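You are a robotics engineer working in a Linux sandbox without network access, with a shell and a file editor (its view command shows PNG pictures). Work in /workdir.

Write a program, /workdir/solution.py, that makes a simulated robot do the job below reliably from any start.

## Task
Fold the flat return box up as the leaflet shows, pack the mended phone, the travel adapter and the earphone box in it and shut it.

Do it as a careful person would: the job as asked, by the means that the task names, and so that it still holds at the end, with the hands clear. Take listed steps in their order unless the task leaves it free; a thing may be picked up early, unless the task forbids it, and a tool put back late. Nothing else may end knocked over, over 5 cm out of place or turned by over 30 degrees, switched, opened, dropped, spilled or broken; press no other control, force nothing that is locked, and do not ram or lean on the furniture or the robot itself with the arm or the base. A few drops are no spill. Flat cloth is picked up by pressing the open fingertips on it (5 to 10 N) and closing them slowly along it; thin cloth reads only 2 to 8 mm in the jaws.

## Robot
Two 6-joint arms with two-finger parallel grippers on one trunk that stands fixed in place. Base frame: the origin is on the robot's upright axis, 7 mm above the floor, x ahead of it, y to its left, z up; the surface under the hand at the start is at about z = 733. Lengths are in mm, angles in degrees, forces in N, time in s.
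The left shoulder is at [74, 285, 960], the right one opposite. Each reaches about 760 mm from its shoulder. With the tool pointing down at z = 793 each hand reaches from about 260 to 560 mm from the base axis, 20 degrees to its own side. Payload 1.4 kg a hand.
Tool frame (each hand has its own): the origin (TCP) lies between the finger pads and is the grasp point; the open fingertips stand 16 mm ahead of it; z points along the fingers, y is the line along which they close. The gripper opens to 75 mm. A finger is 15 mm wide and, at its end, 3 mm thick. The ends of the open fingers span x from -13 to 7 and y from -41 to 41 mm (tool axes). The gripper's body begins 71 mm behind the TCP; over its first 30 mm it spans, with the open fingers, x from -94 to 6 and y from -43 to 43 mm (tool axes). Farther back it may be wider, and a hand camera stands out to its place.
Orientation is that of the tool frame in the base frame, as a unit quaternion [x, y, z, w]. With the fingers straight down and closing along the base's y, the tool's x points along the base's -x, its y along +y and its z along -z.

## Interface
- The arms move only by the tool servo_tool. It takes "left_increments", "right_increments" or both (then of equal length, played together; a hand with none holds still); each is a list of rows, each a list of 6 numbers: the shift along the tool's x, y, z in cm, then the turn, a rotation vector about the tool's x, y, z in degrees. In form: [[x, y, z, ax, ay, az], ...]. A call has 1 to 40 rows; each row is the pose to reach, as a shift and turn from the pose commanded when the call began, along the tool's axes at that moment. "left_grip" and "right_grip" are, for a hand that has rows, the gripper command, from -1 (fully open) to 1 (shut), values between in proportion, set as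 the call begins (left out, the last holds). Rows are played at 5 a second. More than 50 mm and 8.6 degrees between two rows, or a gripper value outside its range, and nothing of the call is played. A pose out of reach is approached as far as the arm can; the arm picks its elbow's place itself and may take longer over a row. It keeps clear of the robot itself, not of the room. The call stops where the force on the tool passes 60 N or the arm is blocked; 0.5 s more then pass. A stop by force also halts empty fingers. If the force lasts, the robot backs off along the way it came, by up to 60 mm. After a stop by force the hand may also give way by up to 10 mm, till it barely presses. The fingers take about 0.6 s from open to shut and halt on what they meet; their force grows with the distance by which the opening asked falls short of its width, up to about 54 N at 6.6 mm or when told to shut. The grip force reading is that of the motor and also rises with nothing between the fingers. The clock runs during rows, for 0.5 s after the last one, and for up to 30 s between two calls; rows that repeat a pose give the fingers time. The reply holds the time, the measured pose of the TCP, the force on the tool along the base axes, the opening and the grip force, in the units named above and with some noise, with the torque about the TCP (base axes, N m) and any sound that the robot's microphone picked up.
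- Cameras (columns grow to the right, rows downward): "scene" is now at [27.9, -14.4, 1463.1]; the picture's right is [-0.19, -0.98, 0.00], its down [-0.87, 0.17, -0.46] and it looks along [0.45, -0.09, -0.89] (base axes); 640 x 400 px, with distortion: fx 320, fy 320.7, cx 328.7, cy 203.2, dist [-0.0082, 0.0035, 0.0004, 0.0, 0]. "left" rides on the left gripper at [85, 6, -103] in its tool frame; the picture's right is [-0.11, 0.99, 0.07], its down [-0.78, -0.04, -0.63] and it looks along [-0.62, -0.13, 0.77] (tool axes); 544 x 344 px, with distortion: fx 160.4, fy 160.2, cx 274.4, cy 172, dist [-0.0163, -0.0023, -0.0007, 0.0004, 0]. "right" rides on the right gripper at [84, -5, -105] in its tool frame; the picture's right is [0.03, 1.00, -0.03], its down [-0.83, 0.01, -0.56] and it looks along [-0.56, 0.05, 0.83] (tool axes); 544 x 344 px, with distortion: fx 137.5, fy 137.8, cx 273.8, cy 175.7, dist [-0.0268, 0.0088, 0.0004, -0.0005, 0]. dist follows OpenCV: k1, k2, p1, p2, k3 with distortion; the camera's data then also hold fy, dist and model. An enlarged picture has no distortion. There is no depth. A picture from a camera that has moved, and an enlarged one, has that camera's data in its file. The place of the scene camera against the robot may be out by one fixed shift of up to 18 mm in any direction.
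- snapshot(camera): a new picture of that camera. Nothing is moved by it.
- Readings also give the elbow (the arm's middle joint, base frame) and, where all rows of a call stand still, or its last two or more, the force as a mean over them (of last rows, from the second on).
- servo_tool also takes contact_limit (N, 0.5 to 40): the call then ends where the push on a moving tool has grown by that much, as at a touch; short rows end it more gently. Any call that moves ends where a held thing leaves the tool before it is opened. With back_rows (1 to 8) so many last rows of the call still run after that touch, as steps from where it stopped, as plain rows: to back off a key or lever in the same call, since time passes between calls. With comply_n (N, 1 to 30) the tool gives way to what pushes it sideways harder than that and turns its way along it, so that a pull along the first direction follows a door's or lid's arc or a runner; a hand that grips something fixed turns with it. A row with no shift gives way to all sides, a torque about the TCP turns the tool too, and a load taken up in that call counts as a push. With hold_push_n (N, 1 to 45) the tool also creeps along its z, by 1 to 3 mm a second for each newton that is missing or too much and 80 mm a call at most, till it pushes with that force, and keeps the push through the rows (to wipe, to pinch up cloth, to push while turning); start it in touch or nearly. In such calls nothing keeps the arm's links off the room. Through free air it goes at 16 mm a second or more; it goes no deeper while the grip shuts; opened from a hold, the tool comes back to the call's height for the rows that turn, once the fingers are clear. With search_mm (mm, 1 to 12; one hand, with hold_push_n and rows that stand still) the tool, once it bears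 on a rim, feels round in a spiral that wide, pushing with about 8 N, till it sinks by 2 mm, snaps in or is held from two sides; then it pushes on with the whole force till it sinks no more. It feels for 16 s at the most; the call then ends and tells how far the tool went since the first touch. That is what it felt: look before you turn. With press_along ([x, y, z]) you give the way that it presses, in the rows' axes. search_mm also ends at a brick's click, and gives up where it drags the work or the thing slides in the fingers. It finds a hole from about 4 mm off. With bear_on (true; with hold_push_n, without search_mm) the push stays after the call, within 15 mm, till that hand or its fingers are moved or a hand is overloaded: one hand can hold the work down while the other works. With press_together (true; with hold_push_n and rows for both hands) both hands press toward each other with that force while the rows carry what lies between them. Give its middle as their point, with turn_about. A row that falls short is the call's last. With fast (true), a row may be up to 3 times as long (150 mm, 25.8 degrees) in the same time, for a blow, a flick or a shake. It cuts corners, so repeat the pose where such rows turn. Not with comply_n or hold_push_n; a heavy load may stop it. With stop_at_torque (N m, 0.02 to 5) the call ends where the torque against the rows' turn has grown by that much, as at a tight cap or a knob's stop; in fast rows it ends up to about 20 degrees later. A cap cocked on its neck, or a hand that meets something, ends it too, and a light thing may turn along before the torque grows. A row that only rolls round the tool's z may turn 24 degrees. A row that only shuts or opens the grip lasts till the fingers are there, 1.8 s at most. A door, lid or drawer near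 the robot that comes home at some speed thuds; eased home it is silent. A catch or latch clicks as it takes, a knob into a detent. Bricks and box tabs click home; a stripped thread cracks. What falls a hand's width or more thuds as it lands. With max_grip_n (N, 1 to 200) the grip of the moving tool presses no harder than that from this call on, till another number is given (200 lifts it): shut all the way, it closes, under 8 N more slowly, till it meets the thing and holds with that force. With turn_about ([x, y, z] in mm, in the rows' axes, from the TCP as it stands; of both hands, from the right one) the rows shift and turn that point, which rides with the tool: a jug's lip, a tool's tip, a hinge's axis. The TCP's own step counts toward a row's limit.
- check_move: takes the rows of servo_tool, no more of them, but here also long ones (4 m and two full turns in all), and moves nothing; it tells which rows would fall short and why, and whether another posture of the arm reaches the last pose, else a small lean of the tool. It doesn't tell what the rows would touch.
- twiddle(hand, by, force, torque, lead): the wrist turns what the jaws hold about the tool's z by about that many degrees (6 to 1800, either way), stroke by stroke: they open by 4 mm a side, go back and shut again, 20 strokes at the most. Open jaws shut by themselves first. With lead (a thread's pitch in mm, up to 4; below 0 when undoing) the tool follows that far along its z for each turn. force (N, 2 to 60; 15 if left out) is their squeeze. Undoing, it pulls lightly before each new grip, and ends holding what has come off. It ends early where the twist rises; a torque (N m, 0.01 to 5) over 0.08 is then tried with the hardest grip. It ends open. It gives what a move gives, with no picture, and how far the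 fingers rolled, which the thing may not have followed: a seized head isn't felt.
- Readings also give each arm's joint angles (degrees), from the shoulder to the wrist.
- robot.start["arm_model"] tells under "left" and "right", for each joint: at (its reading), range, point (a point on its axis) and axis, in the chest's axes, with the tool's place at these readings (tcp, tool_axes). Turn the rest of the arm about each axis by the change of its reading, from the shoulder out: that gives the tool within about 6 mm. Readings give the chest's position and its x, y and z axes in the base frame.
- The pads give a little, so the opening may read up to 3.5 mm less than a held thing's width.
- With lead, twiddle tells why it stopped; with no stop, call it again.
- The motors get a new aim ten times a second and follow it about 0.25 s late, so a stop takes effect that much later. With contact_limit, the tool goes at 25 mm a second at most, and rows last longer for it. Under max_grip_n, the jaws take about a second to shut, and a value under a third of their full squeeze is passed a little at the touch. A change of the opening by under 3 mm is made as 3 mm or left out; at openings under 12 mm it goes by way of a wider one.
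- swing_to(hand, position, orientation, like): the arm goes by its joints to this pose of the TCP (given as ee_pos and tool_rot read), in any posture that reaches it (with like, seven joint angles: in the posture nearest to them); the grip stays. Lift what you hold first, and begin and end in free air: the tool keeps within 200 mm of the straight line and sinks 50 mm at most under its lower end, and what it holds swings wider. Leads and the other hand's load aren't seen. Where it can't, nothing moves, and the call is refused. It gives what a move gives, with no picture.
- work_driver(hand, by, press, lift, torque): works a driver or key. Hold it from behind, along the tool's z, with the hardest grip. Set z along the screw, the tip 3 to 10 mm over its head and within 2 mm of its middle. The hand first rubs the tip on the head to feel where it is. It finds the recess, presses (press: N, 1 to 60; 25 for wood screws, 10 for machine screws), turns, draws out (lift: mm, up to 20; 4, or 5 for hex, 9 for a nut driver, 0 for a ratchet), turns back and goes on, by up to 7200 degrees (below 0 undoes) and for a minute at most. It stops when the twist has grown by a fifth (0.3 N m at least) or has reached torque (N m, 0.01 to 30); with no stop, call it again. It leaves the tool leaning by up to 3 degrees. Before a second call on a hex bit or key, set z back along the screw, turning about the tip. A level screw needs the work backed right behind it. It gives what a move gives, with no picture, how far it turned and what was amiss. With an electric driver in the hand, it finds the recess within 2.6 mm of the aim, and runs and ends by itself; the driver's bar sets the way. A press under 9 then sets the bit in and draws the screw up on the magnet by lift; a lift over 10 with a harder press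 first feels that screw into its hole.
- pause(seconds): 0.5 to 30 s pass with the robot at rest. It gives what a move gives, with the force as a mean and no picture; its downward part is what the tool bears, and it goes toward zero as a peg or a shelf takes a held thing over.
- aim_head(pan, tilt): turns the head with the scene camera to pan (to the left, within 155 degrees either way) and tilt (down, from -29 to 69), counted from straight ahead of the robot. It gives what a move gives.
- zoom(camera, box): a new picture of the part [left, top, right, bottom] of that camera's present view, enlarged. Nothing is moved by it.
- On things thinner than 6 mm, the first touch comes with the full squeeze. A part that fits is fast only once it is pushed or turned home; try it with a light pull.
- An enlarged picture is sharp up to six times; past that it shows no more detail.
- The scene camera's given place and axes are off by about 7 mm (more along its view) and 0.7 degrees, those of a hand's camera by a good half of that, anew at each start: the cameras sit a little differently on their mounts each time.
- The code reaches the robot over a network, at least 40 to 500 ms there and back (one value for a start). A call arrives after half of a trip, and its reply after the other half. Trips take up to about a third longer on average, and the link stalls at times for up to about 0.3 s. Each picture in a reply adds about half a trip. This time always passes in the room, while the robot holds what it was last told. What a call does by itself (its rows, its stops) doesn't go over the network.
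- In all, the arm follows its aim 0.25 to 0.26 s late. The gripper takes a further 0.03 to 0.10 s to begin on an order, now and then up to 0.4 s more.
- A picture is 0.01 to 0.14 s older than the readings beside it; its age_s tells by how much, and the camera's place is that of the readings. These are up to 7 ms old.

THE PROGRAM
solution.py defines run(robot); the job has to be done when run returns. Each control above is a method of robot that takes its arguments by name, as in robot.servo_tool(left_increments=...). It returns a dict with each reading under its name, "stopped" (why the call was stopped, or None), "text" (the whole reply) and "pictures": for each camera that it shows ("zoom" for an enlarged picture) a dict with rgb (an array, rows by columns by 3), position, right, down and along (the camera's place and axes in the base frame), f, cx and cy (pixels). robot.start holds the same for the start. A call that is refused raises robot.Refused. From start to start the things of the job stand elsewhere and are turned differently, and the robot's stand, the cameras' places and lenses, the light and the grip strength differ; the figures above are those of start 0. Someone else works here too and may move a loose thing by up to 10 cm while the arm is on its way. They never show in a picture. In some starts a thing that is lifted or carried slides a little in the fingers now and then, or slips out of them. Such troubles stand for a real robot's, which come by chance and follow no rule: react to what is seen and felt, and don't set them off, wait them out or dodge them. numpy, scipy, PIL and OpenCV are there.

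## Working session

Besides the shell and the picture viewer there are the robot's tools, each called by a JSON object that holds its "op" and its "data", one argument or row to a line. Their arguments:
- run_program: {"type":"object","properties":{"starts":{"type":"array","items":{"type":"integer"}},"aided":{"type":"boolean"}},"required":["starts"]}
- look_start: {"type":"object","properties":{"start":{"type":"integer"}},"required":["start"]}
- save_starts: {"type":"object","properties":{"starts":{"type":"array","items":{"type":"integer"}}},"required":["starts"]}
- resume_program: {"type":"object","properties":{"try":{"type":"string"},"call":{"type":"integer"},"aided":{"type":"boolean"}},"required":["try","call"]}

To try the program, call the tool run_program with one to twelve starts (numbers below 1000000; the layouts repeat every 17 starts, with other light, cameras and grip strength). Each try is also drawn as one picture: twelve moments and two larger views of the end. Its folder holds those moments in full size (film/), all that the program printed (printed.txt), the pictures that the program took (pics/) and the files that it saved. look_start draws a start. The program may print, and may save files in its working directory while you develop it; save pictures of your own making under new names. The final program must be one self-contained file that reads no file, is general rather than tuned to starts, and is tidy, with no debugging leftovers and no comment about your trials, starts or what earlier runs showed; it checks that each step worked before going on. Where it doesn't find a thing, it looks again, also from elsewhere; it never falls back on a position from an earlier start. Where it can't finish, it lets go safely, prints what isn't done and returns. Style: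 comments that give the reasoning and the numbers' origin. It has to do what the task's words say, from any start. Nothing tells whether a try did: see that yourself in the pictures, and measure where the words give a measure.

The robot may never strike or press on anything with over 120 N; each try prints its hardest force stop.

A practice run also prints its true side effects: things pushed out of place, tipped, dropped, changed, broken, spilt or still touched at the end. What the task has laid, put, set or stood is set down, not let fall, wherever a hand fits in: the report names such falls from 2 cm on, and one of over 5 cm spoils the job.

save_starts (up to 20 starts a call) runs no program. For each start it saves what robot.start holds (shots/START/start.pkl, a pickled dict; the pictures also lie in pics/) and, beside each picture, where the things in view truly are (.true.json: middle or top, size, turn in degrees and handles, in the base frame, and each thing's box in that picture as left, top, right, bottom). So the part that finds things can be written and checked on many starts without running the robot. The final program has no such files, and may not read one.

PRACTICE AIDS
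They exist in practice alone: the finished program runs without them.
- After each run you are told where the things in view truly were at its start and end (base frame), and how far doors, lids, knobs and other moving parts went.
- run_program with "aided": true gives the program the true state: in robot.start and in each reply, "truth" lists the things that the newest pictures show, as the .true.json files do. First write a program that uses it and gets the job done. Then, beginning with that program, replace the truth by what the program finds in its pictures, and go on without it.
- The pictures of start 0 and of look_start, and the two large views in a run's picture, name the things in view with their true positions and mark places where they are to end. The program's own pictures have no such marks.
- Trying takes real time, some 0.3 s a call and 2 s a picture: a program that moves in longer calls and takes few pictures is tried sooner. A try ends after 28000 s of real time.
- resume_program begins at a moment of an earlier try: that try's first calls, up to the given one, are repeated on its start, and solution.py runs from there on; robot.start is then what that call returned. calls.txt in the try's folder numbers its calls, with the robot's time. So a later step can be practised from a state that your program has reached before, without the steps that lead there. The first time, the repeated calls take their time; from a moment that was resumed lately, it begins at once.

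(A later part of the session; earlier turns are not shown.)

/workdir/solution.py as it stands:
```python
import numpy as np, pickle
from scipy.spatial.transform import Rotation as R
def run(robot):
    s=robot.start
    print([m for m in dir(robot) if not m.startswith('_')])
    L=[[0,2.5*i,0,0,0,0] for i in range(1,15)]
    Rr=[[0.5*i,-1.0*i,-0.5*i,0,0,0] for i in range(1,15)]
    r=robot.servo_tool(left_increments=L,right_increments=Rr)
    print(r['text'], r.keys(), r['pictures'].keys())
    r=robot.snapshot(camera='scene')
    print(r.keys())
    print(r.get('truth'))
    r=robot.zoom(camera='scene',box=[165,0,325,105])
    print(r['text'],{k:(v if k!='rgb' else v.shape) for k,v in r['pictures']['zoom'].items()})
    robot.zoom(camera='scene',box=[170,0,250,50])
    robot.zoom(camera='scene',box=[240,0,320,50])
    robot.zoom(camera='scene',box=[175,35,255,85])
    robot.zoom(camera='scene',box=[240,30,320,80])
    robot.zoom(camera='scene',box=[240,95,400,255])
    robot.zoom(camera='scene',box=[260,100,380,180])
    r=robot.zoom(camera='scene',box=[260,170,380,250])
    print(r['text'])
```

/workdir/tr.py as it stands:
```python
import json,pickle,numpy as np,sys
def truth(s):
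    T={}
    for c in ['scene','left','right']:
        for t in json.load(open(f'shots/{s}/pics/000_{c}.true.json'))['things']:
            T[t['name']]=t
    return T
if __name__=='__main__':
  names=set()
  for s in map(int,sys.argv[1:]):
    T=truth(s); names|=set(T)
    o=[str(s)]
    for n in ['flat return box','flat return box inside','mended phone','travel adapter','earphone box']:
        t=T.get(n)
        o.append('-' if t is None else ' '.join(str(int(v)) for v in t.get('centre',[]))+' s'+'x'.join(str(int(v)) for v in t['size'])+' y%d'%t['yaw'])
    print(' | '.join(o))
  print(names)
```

View /workdir/pics/a.png

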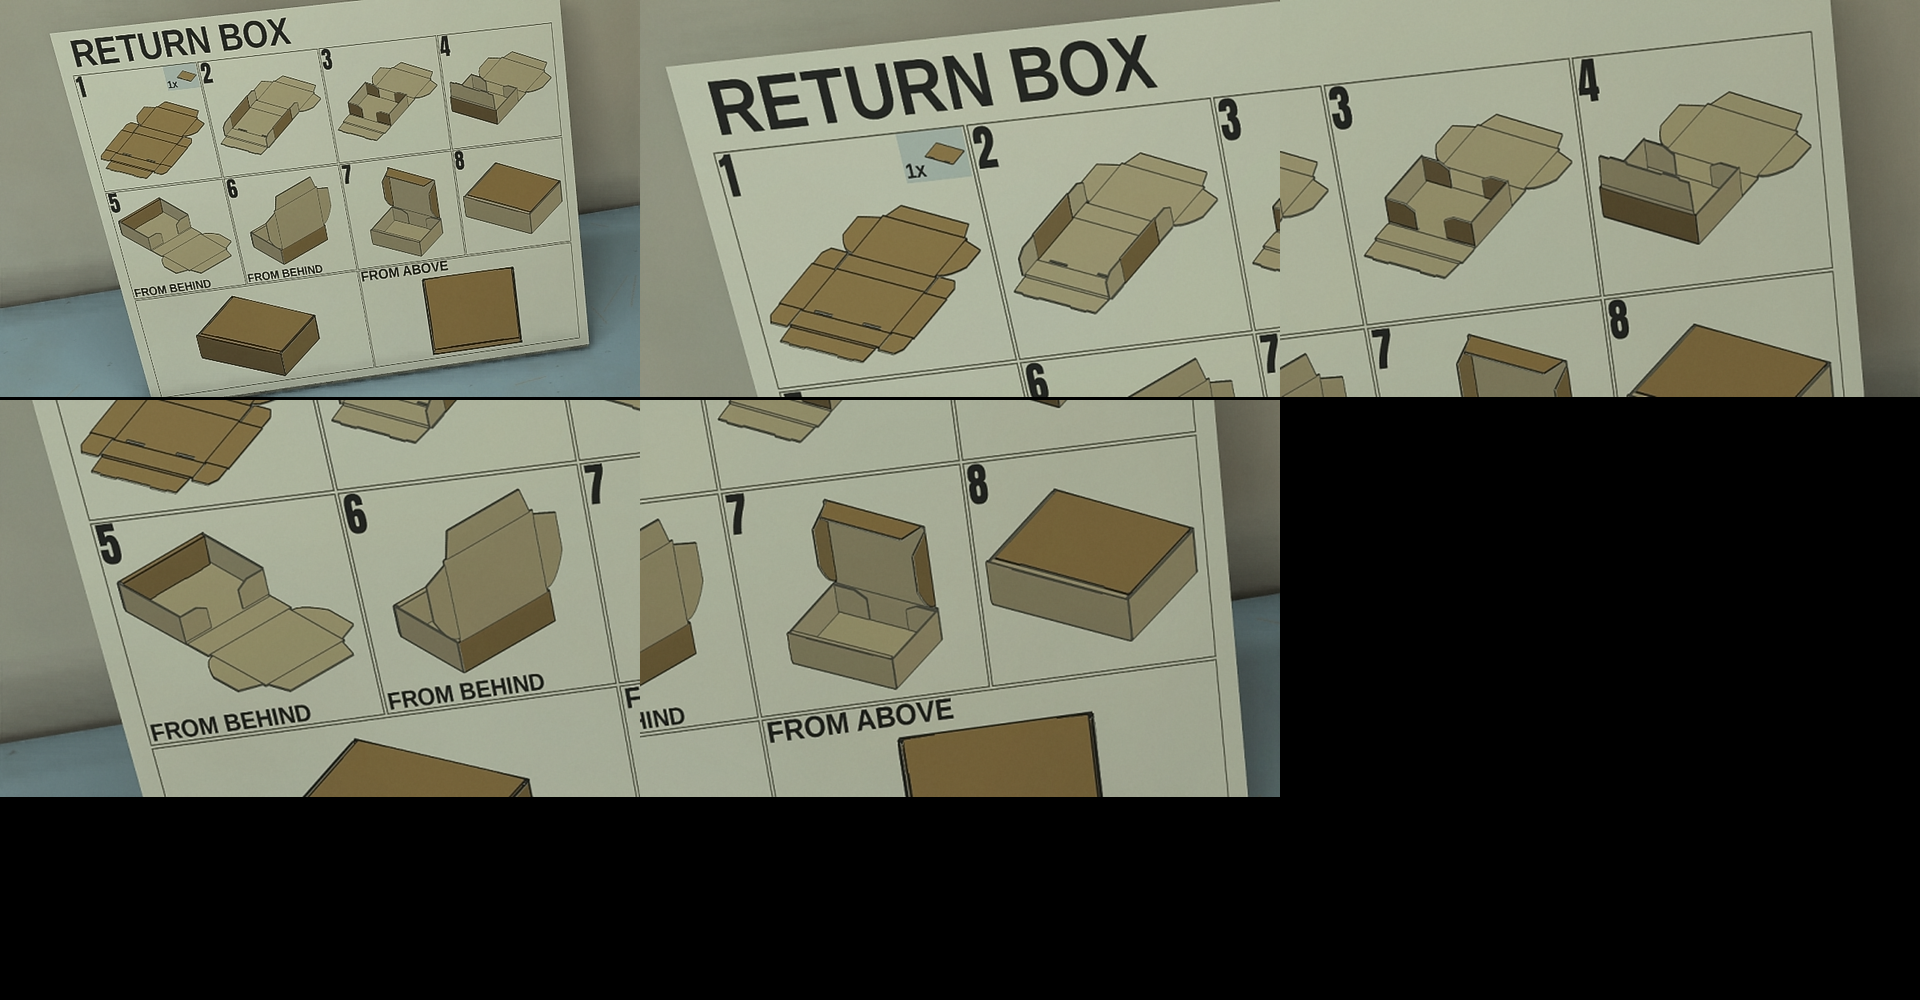

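View /workdir/pics/b.png

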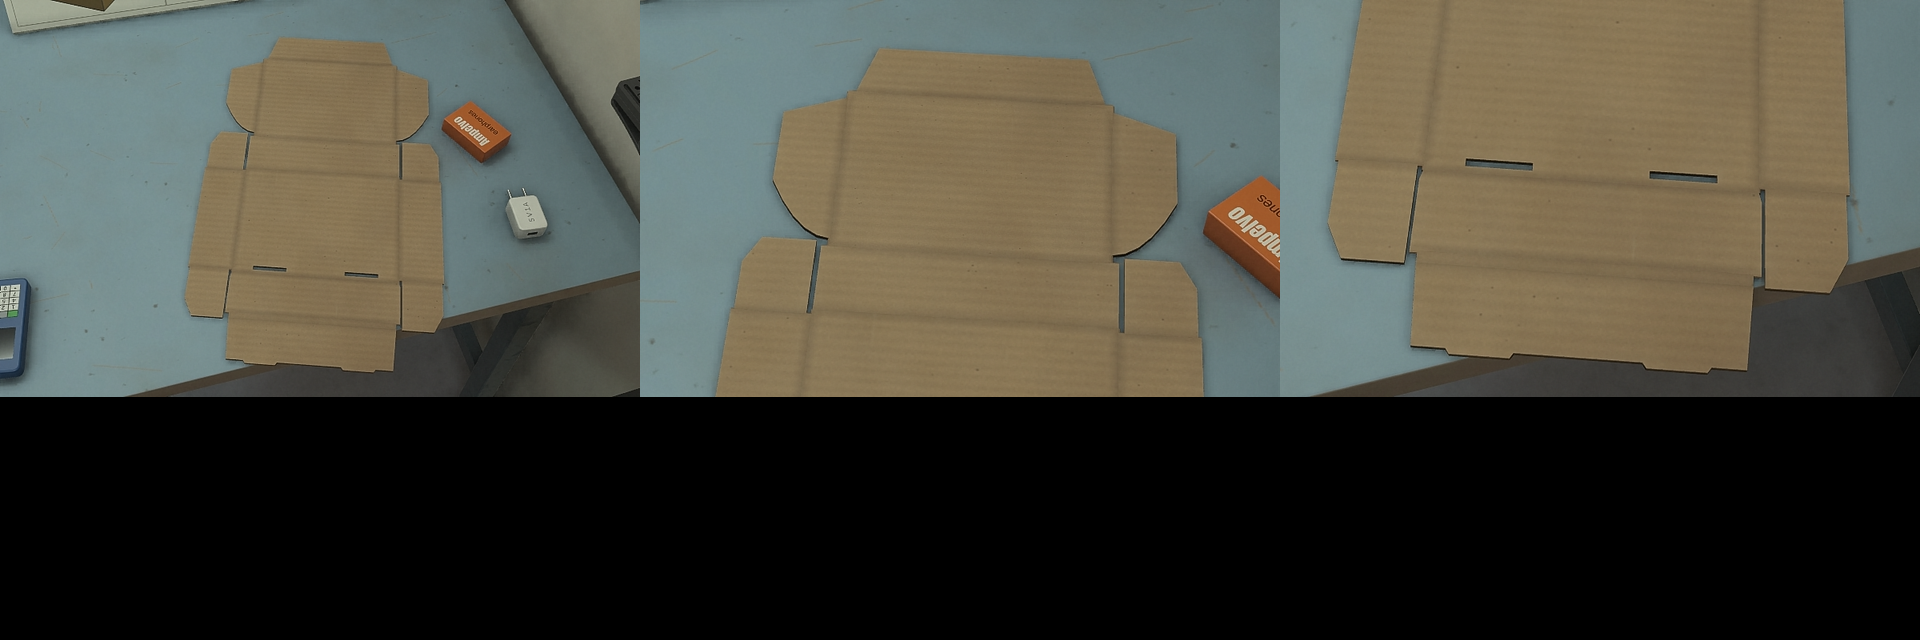

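```bash
cd /workdir; cat > geo.py <<'E'
from tr import *
from collections import defaultdict
D=defaultdict(lambda:defaultdict(list))
for s in range(17):
    T=truth(s); b=T['flat return box']; c=np.array(b['centre']); a=np.radians(b['yaw']+90)
    Rm=np.array([[np.cos(a),-np.sin(a),0],[np.sin(a),np.cos(a),0],[0,0,1]])
    for n,t in T.items():
        if 'return box' in n:
            for k in ['centre','pivot','top']:
                if k in t: D[n][k].append((np.array(t[k])-c)@Rm)
            if 'handles' in t: D[n]['h'].append((np.array(t['handles'][0])-c)@Rm)
            if 'axis' in t: D[n]['axis'].append((np.array(t['axis']))@Rm)
for n in sorted(D):
    print(n[15:],{k:np.mean(v,0).round(1).tolist() for k,v in D[n].items()})
E
python3 geo.py
cat > ortho.py <<'E'
import json,numpy as np,cv2
def ortho(f,c,yaw,z,xr=(-200,300),yr=(-170,170),k=3.6):
    cam=json.load(open(f+'.json')); im=cv2.imread(f+'.png')
    xs=np.arange(xr[0],xr[1],1/k); ys=np.arange(yr[1],yr[0],-1/k)
    X,Y=np.meshgrid(xs,ys); a=np.radians(yaw)
    P=np.stack([c[0]+X*np.cos(a)-Y*np.sin(a),c[1]+X*np.sin(a)+Y*np.cos(a),X*0+z],-1)-cam['position']
    d=P@cam['along']; u=P@cam['right']/d*cam['f']+cam['cx']; v=P@cam['down']/d*cam['f']+cam['cy']
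    return cv2.remap(im,u.astype('f4'),v.astype('f4'),cv2.INTER_CUBIC)
if __name__=='__main__':
    o=ortho('runs/002_start2/pics/008_zoom',(473,-197),-21.7,740)
    for n in ['009','010']:
        p=ortho(f'runs/002_start2/pics/{n}_zoom',(473,-197),-21.7,740); m=cv2.erode((p.sum(2)>0).astype('u1'),np.ones((9,9)))>0; o[m]=p[m]
    k=3.6
    for x in range(-200,300,20):
        cv2.putText(o,str(x),(int((x+200)*k)-10,14),0,.45,(0,255,255))
        for y in range(-160,170,20):
            cv2.circle(o,(int((x+200)*k),int((170-y)*k)),1,(0,0,255),-1)
    for y in range(-160,170,20): cv2.putText(o,str(y),(0,int((170-y)*k)),0,.45,(0,255,255))
    cv2.imwrite('pics/a.png',o)
E
python3 ortho.py
```

```text
 {'centre': [0.0, 0.0, 0.0]}
 back wall {'centre': [96.3, -0.0, 0.0], 'pivot': [71.8, -0.0, 0.0], 'axis': [-0.0, -1.0, 0.0]}
 front wall {'centre': [-96.4, 0.1, 0.0], 'pivot': [-71.6, -0.0, 0.0], 'axis': [0.0, 1.0, 0.0]}
 inner wall {'centre': [-151.6, 0.2, 0.0], 'pivot': [-127.4, 0.1, 0.0], 'h': [-167.6, 0.3, 0.0], 'axis': [0.0, 1.0, 0.0]}
 inside {'top': [1.7, -0.0, 1.5]}
 left back ear {'centre': [95.9, 116.0, 0.0], 'pivot': [68.4, 116.6, 0.0], 'h': [116.9, 106.1, 0.0], 'axis': [-0.0, -1.0, 0.0]}
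 left front ear {'centre': [-97.4, 116.1, 0.0], 'pivot': [-67.9, 116.8, 0.0], 'h': [-120.1, 106.3, 0.0], 'axis': [0.0, 1.0, 0.0]}
 left lid wing {'centre': [190.5, 105.1, 0.0], 'pivot': [187.9, 86.7, 0.0], 'h': [202.1, 119.5, 0.0], 'axis': [1.0, -0.0, 0.0]}
 left side {'centre': [0.2, 116.1, 0.0], 'pivot': [0.2, 91.4, 0.0], 'axis': [1.0, -0.0, 0.0]}
 lid {'centre': [187.5, -0.6, 0.0], 'pivot': [120.9, -0.4, 0.0], 'axis': [-0.0, -1.0, 0.0]}
 lid flap {'centre': [273.6, -1.4, 0.0], 'pivot': [253.5, -1.5, 0.0], 'h': [286.8, -2.0, 0.0], 'axis': [-0.0, -1.0, 0.0]}
 right back ear {'centre': [95.6, -116.1, 0.0], 'pivot': [68.2, -116.8, 0.0], 'h': [116.6, -111.8, 0.0], 'axis': [-0.0, -1.0, 0.0]}
 right front ear {'centre': [-97.4, -115.9, 0.0], 'pivot': [-68.3, -116.6, 0.0], 'h': [-120.2, -111.6, 0.0], 'axis': [0.0, 1.0, 0.0]}
 right lid wing {'centre': [190.1, -106.2, 0.0], 'pivot': [187.4, -87.5, 0.0], 'h': [201.4, -120.7, 0.0], 'axis': [-1.0, 0.0, 0.0]}
 right side {'centre': [-0.0, -116.0, 0.0], 'pivot': [0.0, -91.5, 0.0], 'axis': [-1.0, 0.0, 0.0]}
 wall top {'centre': [-124.1, 0.2, 0.0], 'pivot': [-120.6, 0.2, 0.0], 'axis': [0.0, 1.0, 0.0]}
```

View /workdir/pics/a.png

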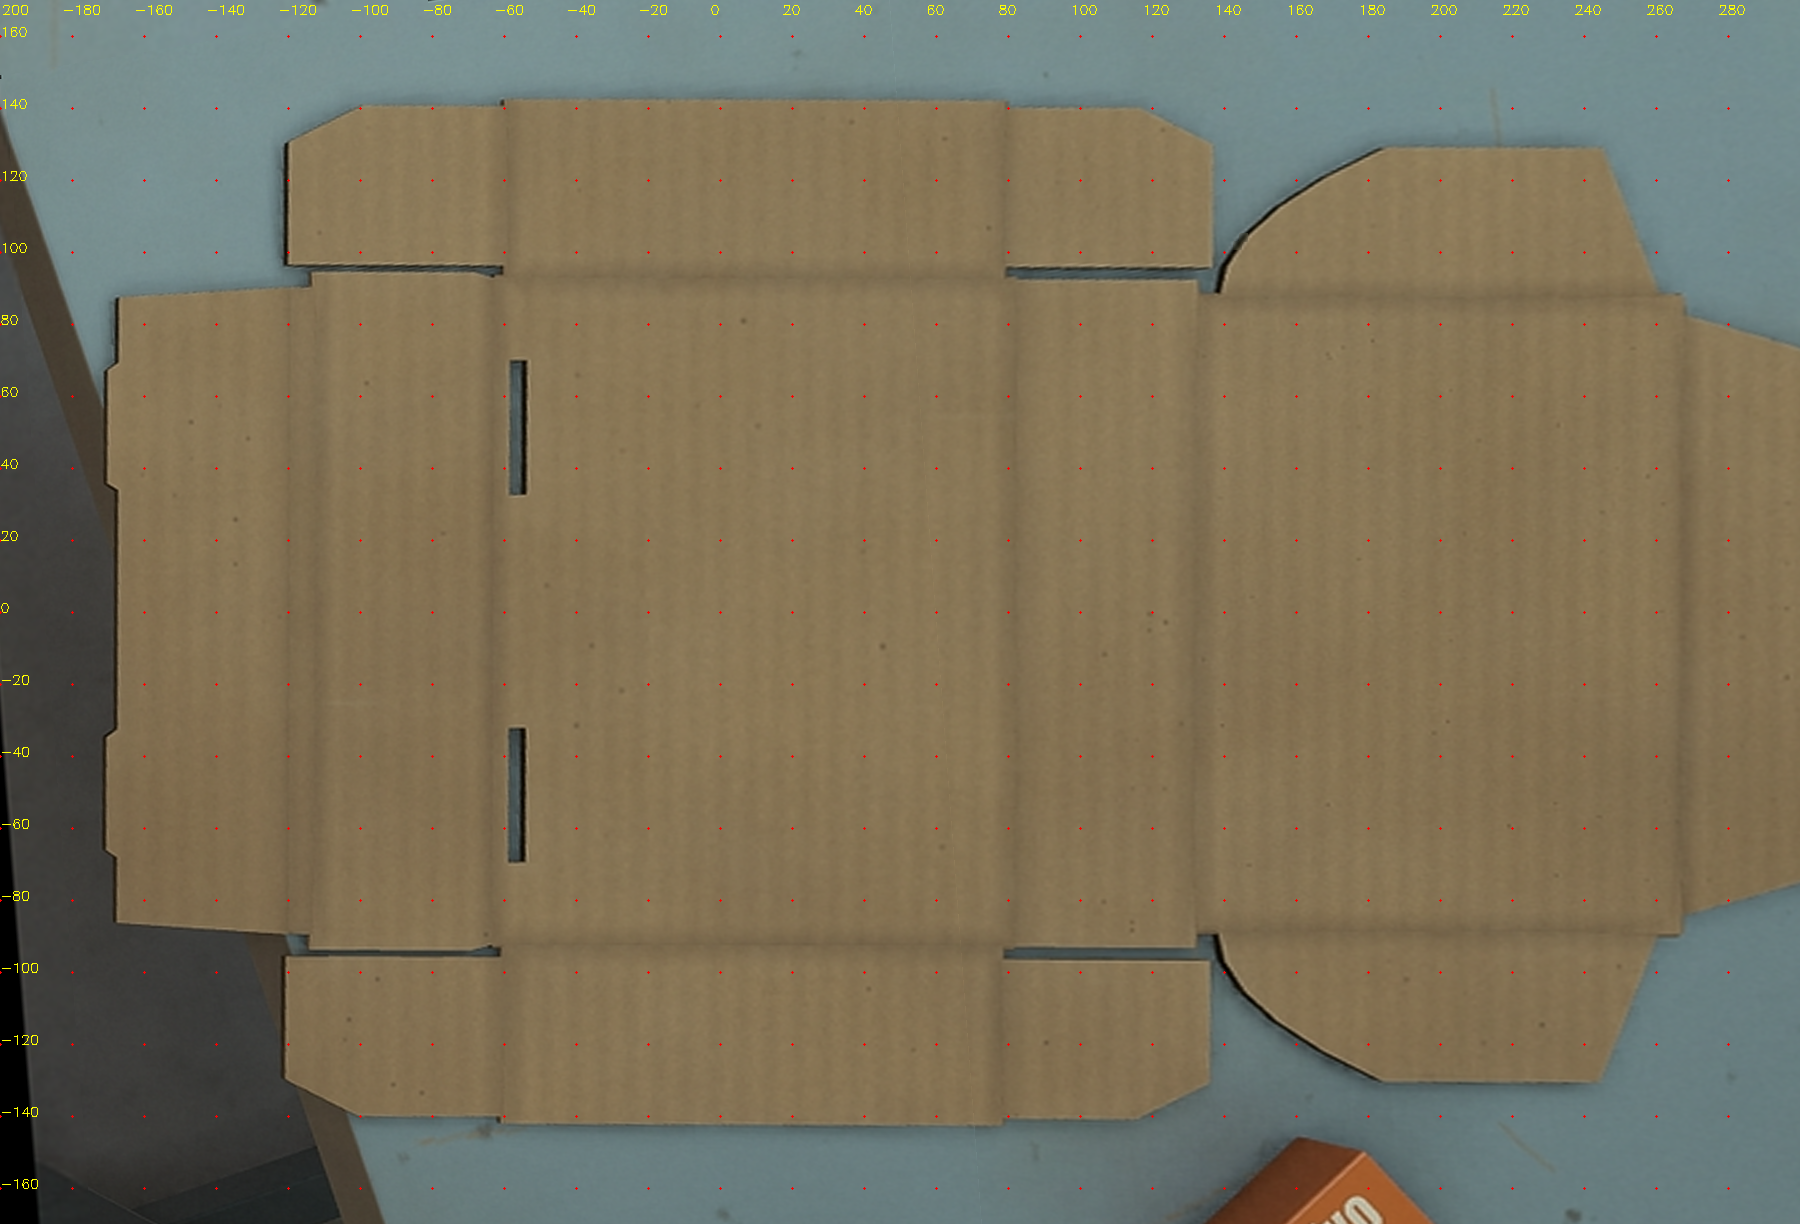

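```bash
cd /workdir; python3 -c "
import numpy,scipy,cv2,PIL;print(numpy.__version__,scipy.__version__,cv2.__version__,PIL.__version__)
try:
  import matplotlib;print('mpl')
except Exception as e: print(e)
"; which gcc g++ cc
mkdir -p src exp
cat > src/kin.py <<'E'
import numpy as np
import cv2
from scipy.spatial.transform import Rotation


def unit(v):
    v = np.asarray(v, float)
    return v / np.linalg.norm(v)


def rotv(v):
    """Rotation matrix of a rotation vector in radians."""
    return cv2.Rodrigues(np.asarray(v, float).reshape(3, 1))[0]


def rot(axis, deg):
    return rotv(unit(axis) * np.radians(deg))


def rotvec_of(m):
    return Rotation.from_matrix(m).as_rotvec()


def pose(r=np.eye(3), p=(0, 0, 0)):
    t = np.eye(4)
    t[:3, :3] = r
    t[:3, 3] = p
    return t


def inv(t):
    return pose(t[:3, :3].T, -t[:3, :3].T @ t[:3, 3])


def apply(t, pts):
    return np.asarray(pts, float) @ t[:3, :3].T + t[:3, 3]


def turn_about(axis, point, deg):
    r = rot(axis, deg)
    return pose(r, np.asarray(point, float) - r @ np.asarray(point, float))


def blend(a, b, s):
    return pose(a[:3, :3] @ rotv(s * rotvec_of(a[:3, :3].T @ b[:3, :3])), a[:3, 3] * (1 - s) + b[:3, 3] * s)


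def gap(a, b):
    """Distance (mm) and angle (degrees) between two poses."""
    c = (np.trace(a[:3, :3].T @ b[:3, :3]) - 1) / 2
    return np.linalg.norm(a[:3, 3] - b[:3, 3]), np.degrees(np.arccos(np.clip(c, -1, 1)))


EX, EY, EZ = np.eye(3)
REAL = [0, 1, 3, 4, 5, 6]      # the third of the seven joint readings is a dummy


class Kinematics:
    """One arm as robot.start["arm_model"] describes it, in the base frame."""

    def __init__(self, model, chest):
        self.at = np.array(model["at"])[REAL]
        self.range = np.array(model["range"])[REAL]
        self.point = np.array(model["point"])[REAL] + chest
        self.axis = np.array([unit(model["axis"][i]) for i in REAL])
        axes = Rotation.from_matrix(np.array(model["tool_axes"]).T).as_matrix()
        self.tool = pose(axes, np.array(model["tcp"]) + chest)

    def chain(self, q):
        """Tool pose, and each joint's point and axis, at joint angles q."""
        t, points, axes = np.eye(4), [], []
        for p, a, d in zip(self.point, self.axis, np.radians(q - self.at)):
            points.append(t[:3, :3] @ p + t[:3, 3])
            axes.append(t[:3, :3] @ a)
            r = rotv(a * d)
            t = t @ pose(r, p - r @ p)
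        return t @ self.tool, np.array(points), np.array(axes)

    def forward(self, q):
        return self.chain(q)[0]

    def jacobian(self, q):
        t, points, axes = self.chain(q)
        return t, np.vstack([np.cross(axes, t[:3, 3] - points).T, axes.T])

    def inverse(self, target, q):
        """Joint angles near q that give the pose (ranges are not applied), or None."""
        q = np.array(q, float)
        w = np.array([1, 1, 1, 200, 200, 200.0])
        for _ in range(40):
            t, j = self.jacobian(q)
            e = np.r_[target[:3, 3] - t[:3, 3], cv2.Rodrigues(target[:3, :3] @ t[:3, :3].T)[0].ravel()] * w
            if np.abs(e).max() < 0.02:
                return q
            j = j * w[:, None]
            step = np.degrees(np.linalg.solve(j.T @ j + 4.0 * np.eye(6), j.T @ e))
            q += step * min(1.0, 20.0 / np.abs(step).max())
        return None

    def margin(self, q):
        """Degrees left to the nearest joint stop."""
        return -90.0 if q is None else float(np.minimum(q - self.range[:, 0], self.range[:, 1] - q).min())
E
cat > src/dev.py <<'E'

import pickle, time, traceback
class Rec:
    """dev only: records calls"""
    def __init__(s, robot):
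        s.r=robot; s.start=robot.start; s.Refused=robot.Refused; s.log=[('start',{},s.strip(robot.start),None)]; s.tag=None; s.truth={}; s.upd(robot.start); s.txt=[]
    def strip(s,r):
        o={k:v for k,v in r.items() if k!='pictures'}
        o['pictures']={c:{k:v for k,v in p.items() if k!='rgb'} for c,p in r.get('pictures',{}).items()}
        return o
    def upd(s,r):
        s.seen=set()
        for t in r.get('truth') or []:
            n=t['name'].replace('flat return box ','').replace('flat return box','box'); s.truth[n]=t; s.seen.add(n)
    def __getattr__(s,n):
        f=getattr(s.r,n)
        def g(**k):
            r=f(**k); s.log.append((n,k,s.strip(r),s.tag)); s.upd(r); return r
        return g
    def note(s,*a):
        s.txt.append('[%d] '%(len(s.log)-1)+' '.join(str(np.round(x,1).tolist()) if isinstance(x,(np.ndarray,float)) else str(x) for x in a))
    def angles(s):
        return ' '.join('%s=%.0f'%(''.join(w[0] for w in n.split()) if n!='lid' else 'lid',s.truth[n]['now']) for n in sorted(s.seen) if 'now' in s.truth[n] and abs(s.truth[n]['now'])>0.5)
    def save(s):
        pickle.dump(s.log,open('log.pkl','wb')); open('notes.txt','w').write('\n'.join(s.txt)+'\n')
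def run(robot):
    global REC
    REC=Rec(robot)
    try: main(REC)
    except Exception:
        REC.txt.append(traceback.format_exc()); print(traceback.format_exc()[-600:])
    REC.save()
E
cat > exp/base0.py <<'E'

def meas(r,h): return pose(Rotation.from_quat(r[h+'_tool_rot']).as_matrix(), r[h+'_ee_pos'])
DOWN=np.diag([-1.,1,-1])
class Arms:
    def __init__(s,robot):
        s.r=robot; s.last=robot.start; s.cmd={h:meas(s.last,h) for h in('left','right')}
    def m(s,h): return meas(s.last,h)
    def go(s,left=None,right=None,step=30,astep=7,hold=0,lg=None,rg=None,**kw):
        P={}
        for h,w in(('left',left),('right',right)):
            if w is None: continue
            if isinstance(w,np.ndarray): w=[w]
            a=s.cmd[h]; rows=[]
            for b in w:
                d,an=gap(a,b); n=max(1,int(np.ceil(max(d/step,an/astep))))
                rows+=[blend(a,b,(i+1)/n) for i in range(n)]; a=b
            P[h]=rows
        n=max(len(v) for v in P.values())+hold
        for h in P: P[h]+=[P[h][-1]]*(n-len(P[h]))
        for i in range(0,n,40):
            k=dict(kw)
            for h in P:
                rel=[inv(s.cmd[h])@t for t in P[h][i:i+40]]
                k[h+'_increments']=[np.r_[t[:3,3]/10,np.degrees(rotvec_of(t[:3,:3]))].tolist() for t in rel]
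                g=lg if h=='left' else rg
                if g is not None: k[h+'_grip']=1-2*g/75
            s.last=s.r.servo_tool(**k)
            for h in P: s.cmd[h]=P[h][i:i+40][-1]
            s.r.log[-1][1]['cmd']={h:s.cmd[h].copy() for h in s.cmd}
            bad=[x for x in s.last if 'out of reach' in x]
            if bad: s.r.note('REACH',bad,s.last[bad[0]])
            if s.last['stopped']:
                s.r.note('STOP',s.last['stopped'])
                for h in P: s.cmd[h]=s.m(h)
                break
        return s.last
    def show(s,h,tag=''):
        m=s.m(h); c=s.cmd[h]
        s.r.note(tag,h[0],'p',m[:3,3],'err',m[:3,3]-c[:3,3],np.degrees(rotvec_of(m[:3,:3]@c[:3,:3].T)),'F',s.last[h+'_force'],'w',s.last[h+'_width'],s.r.angles())
def proj(cam,P):
    d=np.asarray(P,float)-cam['position']; z=d@cam['along']
    return np.stack([d@cam['right']/z*cam['f']+cam['cx'],d@cam['down']/z*cam.get('fy',cam['f'])+cam['cy']],-1)
def zoom_at(robot,name,cam,P,half):
    u,v=proj(cam,P); w=half*cam['f']/((np.asarray(P)-cam['position'])@cam['along']); h=w*0.625
    W,H=(640,400) if name=='scene' else (544,344)
    return robot.zoom(camera=name,box=[int(max(0,u-w)),int(max(0,v-h)),int(min(W,u+w)),int(min(H,v+h))])['pictures']['zoom']
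E
cat > exp/e1.py <<'E'

def main(robot):
    A=Arms(robot); sc=robot.start['pictures']['scene']
    A.go(left=pose(DOWN,(330,300,930)),right=pose(DOWN,(380,-200,930)));A.show('left');A.show('right')
    # horizontal right hand pointing to +x+y
    for roll,g in((0,75),(0,0),(0,30),(90,30),(-90,0)):
        R=rot(EZ,60)@rot(EY,-70)@DOWN@rot(EZ,roll)
        A.go(right=pose(R,(450,40,1020)),rg=g,hold=3); A.show('right')
        zoom_at(robot,'scene',sc,apply(A.m('right'),(0,0,-60)),190)
        zoom_at(robot,'scene',sc,apply(A.m('right'),(0,0,-20)),95)
    A.go(right=pose(DOWN,(400,-60,850)),rg=75,hold=3); A.show('right')
    robot.snapshot(camera='right')
    robot.zoom(camera='right',box=[190,130,360,237])
    A.go(right=A.cmd['right'],rg=0,hold=3); A.show('right')
    robot.zoom(camera='right',box=[190,130,360,237])
    for ax in range(3):
        for d in (2,4,6,10,20,18,16,14,10,0):
            p=np.array([400,-60,850.]);p[ax]+=d
            A.go(right=pose(DOWN,p)); A.show('right',d)
    r=robot.pause(seconds=3); A.last=r; A.show('right','pause')
    r=robot.check_move(right_increments=[[0,0,1,0,0,0],[-50,0,0,0,0,0]]); robot.note(r['text'])
    r=A.go(right=pose(DOWN,(400,-60,730)),contact_limit=4,step=5); A.show('right','touch'); robot.note(r['text'])
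    for i in range(6):
        A.go(right=pose(np.eye(3),(0,0,-3))@A.cmd['right'],hold=2); A.show('right','press')
    robot.zoom(camera='right',box=[190,130,360,237])
    robot.snapshot(camera='right')
    zoom_at(robot,'scene',sc,apply(A.m('right'),(0,0,0)),120)
    A.go(right=pose(DOWN,(400,-60,850)));A.show('right')
E
cat > mk.sh <<'E'
#!/bin/bash
cat "$@" > /workdir/solution.py
python3 -m py_compile /workdir/solution.py
E
chmod +x mk.sh; ./mk.sh src/kin.py src/dev.py exp/base0.py exp/e1.py
cat > mont.py <<'E'
import sys,glob
from PIL import Image,ImageDraw
# mont.py cols width files...
cols=int(sys.argv[1]); w=int(sys.argv[2]); fs=sys.argv[3:]
h=int(w*0.63); W=Image.new('RGB',(cols*w,((len(fs)+cols-1)//cols)*h))
for i,f in enumerate(fs):
    im=Image.open(f).convert('RGB'); k=min(w/im.width,h/im.height); im=im.resize((int(im.width*k),int(im.height*k)),Image.LANCZOS)
    im=im.point(lambda v:int(255*(v/255)**0.75))
    ImageDraw.Draw(im).text((3,3),f.split('/')[-1][:-4],fill=(255,255,0))
    W.paste(im,((i%cols)*w,(i//cols)*h))
W.save('/workdir/pics/a.png')
E
```

```text
2.3.5 1.16.1 4.12.0 12.3.0
No module named 'matplotlib'which: no gcc in (/usr/local/sbin:/usr/local/bin:/usr/sbin:/usr/bin:/sbin:/bin)
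which: no g++ in (/usr/local/sbin:/usr/local/bin:/usr/sbin:/usr/bin:/sbin:/bin)
which: no cc in (/usr/local/sbin:/usr/local/bin:/usr/sbin:/usr/bin:/sbin:/bin)
```

{"op": "run_program", "data": {
  "starts": [4],
  "aided": true
}}

```text
start 4: the program ran to its end; ended at 87 s after 64 calls; force stops 0; side effects: none; picture: runs/003_start4/film.png
truly, at the start (base frame, mm): flat return box middle [418.0, -38.0, 739.0], turned -88.0 degrees; mended phone middle [517.0, 209.0, 746.0], turned -16.0 degrees; flat return box inside top [419.0, -38.0, 741.0], turned -88.0 degrees; travel adapter middle [469.0, -274.0, 749.0], turned 77.0 degrees; earphone box middle [380.0, -263.0, 748.0], turned -22.0 degrees; flat return box left front ear middle [316.0, 74.0, 739.0], turned to -0.0 degrees (shut 90.0, open 0.0); flat return box inner wall middle [266.0, -43.0, 739.0], turned to -0.0 degrees (shut 90.0, open 0.0); flat return box right front ear middle [324.0, -157.0, 739.0], turned to -0.0 degrees (shut 90.0, open 0.0); flat return box wall top middle [294.0, -42.0, 739.0], turned to -0.0 degrees (shut 90.0, open 0.0); flat return box front wall middle [322.0, -41.0, 739.0], turned to -0.0 degrees (shut 90.0, open 0.0); flat return box right side middle [422.0, -154.0, 739.0], turned to 0.0 degrees (shut 90.0, open 0.0); flat return box left side middle [414.0, 78.0, 739.0], turned to 0.0 degrees (shut 90.0, open 0.0); flat return box right back ear middle [518.0, -151.0, 739.0], turned to 0.0 degrees (shut 90.0, open 0.0); blue charging lead middle [332.0, 285.0, 740.0]; narrow blue plug middle [436.0, 229.0, 742.0], turned -76.0 degrees; flat return box left back ear middle [509.0, 81.0, 739.0], turned to 0.0 degrees (shut 90.0, open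 0.0)
truly, at the end (base frame, mm): flat return box middle [418.0, -38.0, 739.0], turned -88.0 degrees; mended phone middle [517.0, 209.0, 746.0], turned -16.0 degrees; flat return box inside top [419.0, -38.0, 741.0], turned -88.0 degrees; travel adapter middle [469.0, -274.0, 749.0], turned 77.0 degrees; earphone box middle [380.0, -263.0, 748.0], turned -22.0 degrees; flat return box front wall middle [322.0, -41.0, 739.0], turned to 0.0 degrees (shut 90.0, open 0.0); flat return box right side middle [422.0, -154.0, 739.0], turned to 0.0 degrees (shut 90.0, open 0.0); flat return box wall top middle [294.0, -42.0, 739.0], turned to 0.0 degrees (shut 90.0, open 0.0); flat return box back wall middle [514.0, -35.0, 739.0], turned to -0.0 degrees (shut 90.0, open 0.0); flat return box right front ear middle [324.0, -157.0, 739.0], turned to 0.0 degrees (shut 90.0, open 0.0); flat return box inner wall middle [266.0, -43.0, 739.0], turned to 0.0 degrees (shut 90.0, open 0.0); flat return box left side middle [414.0, 78.0, 739.0], turned to 0.0 degrees (shut 90.0, open 0.0); flat return box right back ear middle [517.0, -151.0, 739.0], turned to 0.0 degrees (shut 90.0, open 0.0); flat return box left front ear middle [316.0, 74.0, 739.0], turned to 0.0 degrees (shut 90.0, open 0.0); blue charging lead middle [332.0, 285.0, 740.0]; flat return box left back ear middle [509.0, 81.0, 739.0], turned to 0.0 degrees (shut 90.0, open 0.0)
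truly, parts that move: flat return box left front ear turns from 90 (shut) to 0 (open) degrees: -0 at the start, -0 to -0 on the way, 0 at the end; flat return box inner wall turns from 90 (shut) to 0 (open) degrees: -0 at the start, -0 to -0 on the way, 0 at the end; flat return box right front ear turns from 90 (shut) to 0 (open) degrees: -0 at the start, -0 to -0 on the way, 0 at the end; flat return box wall top turns from 90 (shut) to 0 (open) degrees: -0 at the start, -0 to -0 on the way, 0 at the end; flat return box front wall turns from 90 (shut) to 0 (open) degrees: -0 at the start, -0 to -0 on the way, 0 at the end; flat return box right side turns from 90 (shut) to 0 (open) degrees: 0 at the start, 0 to 0 on the way, 0 at the end; flat return box left side turns from 90 (shut) to 0 (open) degrees: 0 at the start, 0 to 0 on the way, 0 at the end; flat return box right back ear turns from 90 (shut) to 0 (open) degrees: 0 at the start, 0 to 0 on the way, 0 at the end
```

```bash
cd /workdir; ls runs/003_start4; cat runs/003_start4/notes.txt; python3 mont.py 3 640 runs/003_start4/pics/*zoom.png
```

```text
calls.txt
film
film.png
log.pkl
notes.txt
pics
printed.txt
solution.py
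[1]  l p [328.8, 299.8, 936.8] err [-1.2, -0.2, 6.8] [0.8, -0.7, 1.4] F [0.5, 0.0, 0.3] w 74.9 
[1]  r p [374.4, -202.6, 931.3] err [-5.6, -2.6, 1.3] [0.2, 0.7, 0.0] F [-1.6, -1.6, -0.9] w 74.9 
[2]  r p [452.6, 35.6, 1031.3] err [2.6, -4.4, 11.3] [0.4, -0.3, -1.2] F [0.3, -0.7, 0.4] w 74.9 
[5]  r p [452.8, 36.0, 1031.8] err [2.8, -4.0, 11.8] [0.4, -0.5, -1.1] F [0.4, 0.5, 0.3] w 0.0 
[8]  r p [452.8, 36.1, 1031.8] err [2.8, -3.9, 11.8] [0.4, -0.5, -1.1] F [-0.3, 0.3, 0.0] w 30.1 
[11]  r p [448.4, 42.2, 1030.6] err [-1.6, 2.2, 10.6] [0.2, -1.2, 0.2] F [0.4, 0.6, 0.4] w 30.1 
[14]  r p [453.1, 39.7, 1013.4] err [3.1, -0.3, -6.6] [-0.3, 1.2, -0.1] F [2.0, 0.5, 0.0] w 0.0 
[17]  r p [399.2, -60.3, 853.6] err [-0.8, -0.3, 3.6] [0.0, -0.8, 0.6] F [-1.5, -1.1, -0.5] w 74.9 
[20]  r p [399.5, -60.1, 855.0] err [-0.5, -0.1, 5.0] [0.0, -0.9, 0.6] F [-1.9, -0.8, -0.2] w 0.0 
[22] 2 r p [399.5, -60.2, 855.0] err [-2.5, -0.2, 5.0] [-0.0, -0.8, 0.6] F [-1.9, -1.0, 0.5] w 0.0 
[23] 4 r p [402.0, -58.4, 855.5] err [-2.0, 1.6, 5.5] [0.2, -1.0, 0.6] F [-2.0, -0.6, -0.7] w 0.0 
[24] 6 r p [404.4, -57.9, 854.9] err [-1.6, 2.1, 4.9] [0.2, -1.1, 0.5] F [-1.2, -1.0, -0.8] w 0.0 
[25] 10 r p [407.9, -58.5, 854.6] err [-2.1, 1.5, 4.6] [0.2, -1.1, 0.2] F [-1.7, -0.4, 0.1] w 0.0 
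[26] 20 r p [419.3, -57.7, 855.2] err [-0.7, 2.3, 5.2] [0.3, -1.4, -0.1] F [-2.5, -1.1, -0.6] w 0.0 
[27] 18 r p [418.1, -58.7, 855.4] err [0.1, 1.3, 5.4] [0.2, -1.3, -0.0] F [-1.5, -1.6, -0.7] w 0.0 
[28] 16 r p [418.0, -58.4, 855.4] err [2.0, 1.6, 5.4] [0.2, -1.3, -0.0] F [-1.6, 0.5, 0.8] w 0.0 
[29] 14 r p [416.3, -59.7, 853.7] err [2.3, 0.3, 3.7] [-0.0, -0.8, -0.0] F [1.4, 0.0, 1.3] w 0.0 
[30] 10 r p [410.9, -61.7, 848.7] err [0.9, -1.7, -1.3] [-0.5, 0.1, 0.1] F [1.3, 1.5, -0.6] w 0.0 
[31] 0 r p [399.4, -66.7, 838.2] err [-0.6, -6.7, -11.8] [-1.5, 1.7, 0.0] F [2.0, 0.8, -1.2] w 0.0 
[32] 2 r p [400.3, -63.9, 841.1] err [0.3, -5.9, -8.9] [-1.0, 0.9, 0.0] F [2.0, 0.8, 0.0] w 0.0 
[33] 4 r p [399.1, -61.9, 841.1] err [-0.9, -5.9, -8.9] [-1.0, 0.9, 0.1] F [1.3, 0.5, -1.0] w 0.0 
[34] 6 r p [398.7, -61.3, 841.0] err [-1.3, -7.3, -9.0] [-1.1, 1.0, 0.0] F [-1.3, -1.2, -0.6] w 0.0 
[35] 10 r p [398.3, -56.0, 843.2] err [-1.7, -6.0, -6.8] [-0.8, 0.6, 0.2] F [-0.4, -0.7, 0.5] w 0.0 
[36] 20 r p [402.7, -42.8, 853.6] err [2.7, -2.8, 3.6] [0.3, -1.0, 0.2] F [-2.8, -1.0, 0.8] w 0.0 
[37] 18 r p [401.3, -43.3, 853.8] err [1.3, -1.3, 3.8] [0.1, -0.8, 0.1] F [-2.0, -0.6, 0.0] w 0.0 
[38] 16 r p [401.8, -43.8, 853.8] err [1.8, 0.2, 3.8] [0.1, -0.8, 0.1] F [-0.1, -0.6, 0.0] w 0.0 
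[39] 14 r p [402.7, -44.8, 853.8] err [2.7, 1.2, 3.8] [0.1, -0.8, -0.1] F [0.0, -0.6, 0.3] w 0.0 
[40] 10 r p [399.5, -47.9, 850.3] err [-0.5, 2.1, 0.3] [-0.5, -0.1, -0.1] F [0.4, 1.1, -0.5] w 0.0 
[41] 0 r p [396.3, -60.5, 841.0] err [-3.7, -0.5, -9.0] [-1.1, 1.3, -0.3] F [1.8, 1.5, -0.8] w 0.0 
[42] 2 r p [397.6, -60.4, 840.6] err [-2.4, -0.4, -11.4] [-1.1, 1.1, -0.1] F [2.0, 1.9, -0.6] w 0.0 
[43] 4 r p [397.5, -60.2, 841.4] err [-2.5, -0.2, -12.6] [-1.0, 1.0, -0.1] F [2.0, 0.4, -0.9] w 0.0 
[44] 6 r p [397.0, -60.3, 842.1] err [-3.0, -0.3, -13.9] [-1.1, 1.1, -0.1] F [0.6, 1.2, -0.6] w 0.0 
[45] 10 r p [395.6, -61.6, 845.4] err [-4.4, -1.6, -14.6] [-1.3, 1.3, -0.1] F [0.5, 0.7, -1.3] w 0.0 
[46] 20 r p [395.9, -61.4, 854.8] err [-4.1, -1.4, -15.2] [-1.1, 1.3, -0.1] F [-0.2, 0.7, 0.6] w 0.0 
[47] 18 r p [395.0, -62.1, 855.3] err [-5.0, -2.1, -12.7] [-1.3, 1.4, -0.1] F [0.5, 0.1, -1.0] w 0.0 
[48] 16 r p [395.2, -62.0, 855.1] err [-4.8, -2.0, -10.9] [-1.3, 1.4, -0.1] F [0.3, -0.3, -0.8] w 0.0 
[49] 14 r p [395.3, -61.8, 855.0] err [-4.7, -1.8, -9.0] [-1.1, 1.3, -0.1] F [0.7, 0.5, -0.9] w 0.0 
[50] 10 r p [397.8, -60.1, 854.4] err [-2.2, -0.1, -5.6] [-0.8, 0.7, -0.1] F [1.7, 2.0, 0.0] w 0.0 
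[51] 0 r p [398.9, -59.4, 849.1] err [-1.1, 0.6, -0.9] [-0.6, 0.2, -0.1] F [1.2, 0.7, 0.0] w 0.0 
[52] pause r p [399.3, -59.1, 848.2] err [-0.7, 0.9, -1.8] [-0.5, 0.1, -0.1] F [2.1, 1.6, 0.3] w 0.0 
[53] right hand would fall short: row 2 (row 2: joint 4 at its end (1 is at the shoulder); short by 420.0 mm and 0.0 degrees; no clear posture reaches the last pose from here)
[54] STOP stopped in row 24 (right hand): the force on the tool changed by as much as was asked; the commanded pose now lies on the row's line, as far along as the tool got
[54] touch r p [404.0, -54.6, 758.0] err [0.0, 0.0, 0.0] [0.0, 0.0, 0.0] F [0.7, 0.5, 3.4] w 0.0 
[54] t: 75.1
left_ee_pos: [330.2, 300.7, 936.4]
left_tool_rot: [-0.004, 1.0, 0.006, 0.009]
left_force: [-0.2, 0.0, -0.1]
left_moment: [0.0, -0.01, -0.02]
left_width: 74.9
left_grip_force: 0.0
left_joint angles: [0.2, 9.1, 0.0, 104.6, 65.4, 90.7, 0.6]
left_elbow: [122.0, 299.9, 1221.0]
right_ee_pos: [404.0, -54.6, 758.0]
right_tool_rot: [-0.001, 1.0, 0.004, 0.01]
right_force: [0.7, 0.5, 3.4]
right_moment: [0.01, 0.03, -0.03]
right_width: 0.0
right_grip_force: 41.2
right_joint angles: [32.4, 53.1, 0.0, 78.8, 46.8, 90.3, 32.3]
right_elbow: [255.2, -175.9, 1117.9]
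right joints allow a turn about the tool's z of: [80.0, -150.0]
chest position: [0.0, -0.2, 960.1]
chest axes: [[1.0, 0.0, 0.0], [0.0, 1.0, 0.0], [0.0, 0.0, 1.0]]
head pan, tilt: [-3.2, 60.7]
stopped in row 24 (right hand): the force on the tool changed by as much as was asked; the commanded pose now lies on the row's line, as far along as the tool got
[55] press r p [404.2, -54.7, 757.9] err [0.2, -0.1, 2.9] [0.0, -0.1, -0.0] F [-0.5, 0.0, 2.0] w 0.0 
[56] press r p [404.0, -54.4, 757.8] err [0.0, 0.2, 5.8] [0.0, -0.1, -0.0] F [-0.7, -0.5, 2.0] w 0.0 
[57] press r p [404.1, -54.6, 757.7] err [0.1, 0.0, 8.7] [0.0, -0.1, -0.0] F [-0.1, -1.0, 2.3] w 0.0 
[58] press r p [403.9, -54.3, 757.5] err [-0.1, 0.3, 11.5] [0.0, -0.1, -0.0] F [-1.0, -0.2, 1.9] w 0.0 
[59] press r p [403.9, -54.4, 757.5] err [-0.1, 0.2, 14.5] [0.0, -0.1, -0.0] F [-1.0, -1.1, 2.8] w 0.0 
[60] press r p [403.7, -54.1, 757.3] err [-0.3, 0.5, 17.3] [0.0, -0.1, -0.0] F [-0.6, -1.4, 4.5] w 0.0 
[64]  r p [401.1, -57.5, 840.0] err [1.1, 2.5, -10.0] [-0.1, -0.2, 0.1] F [-0.1, -0.6, -0.4] w 0.0 
```

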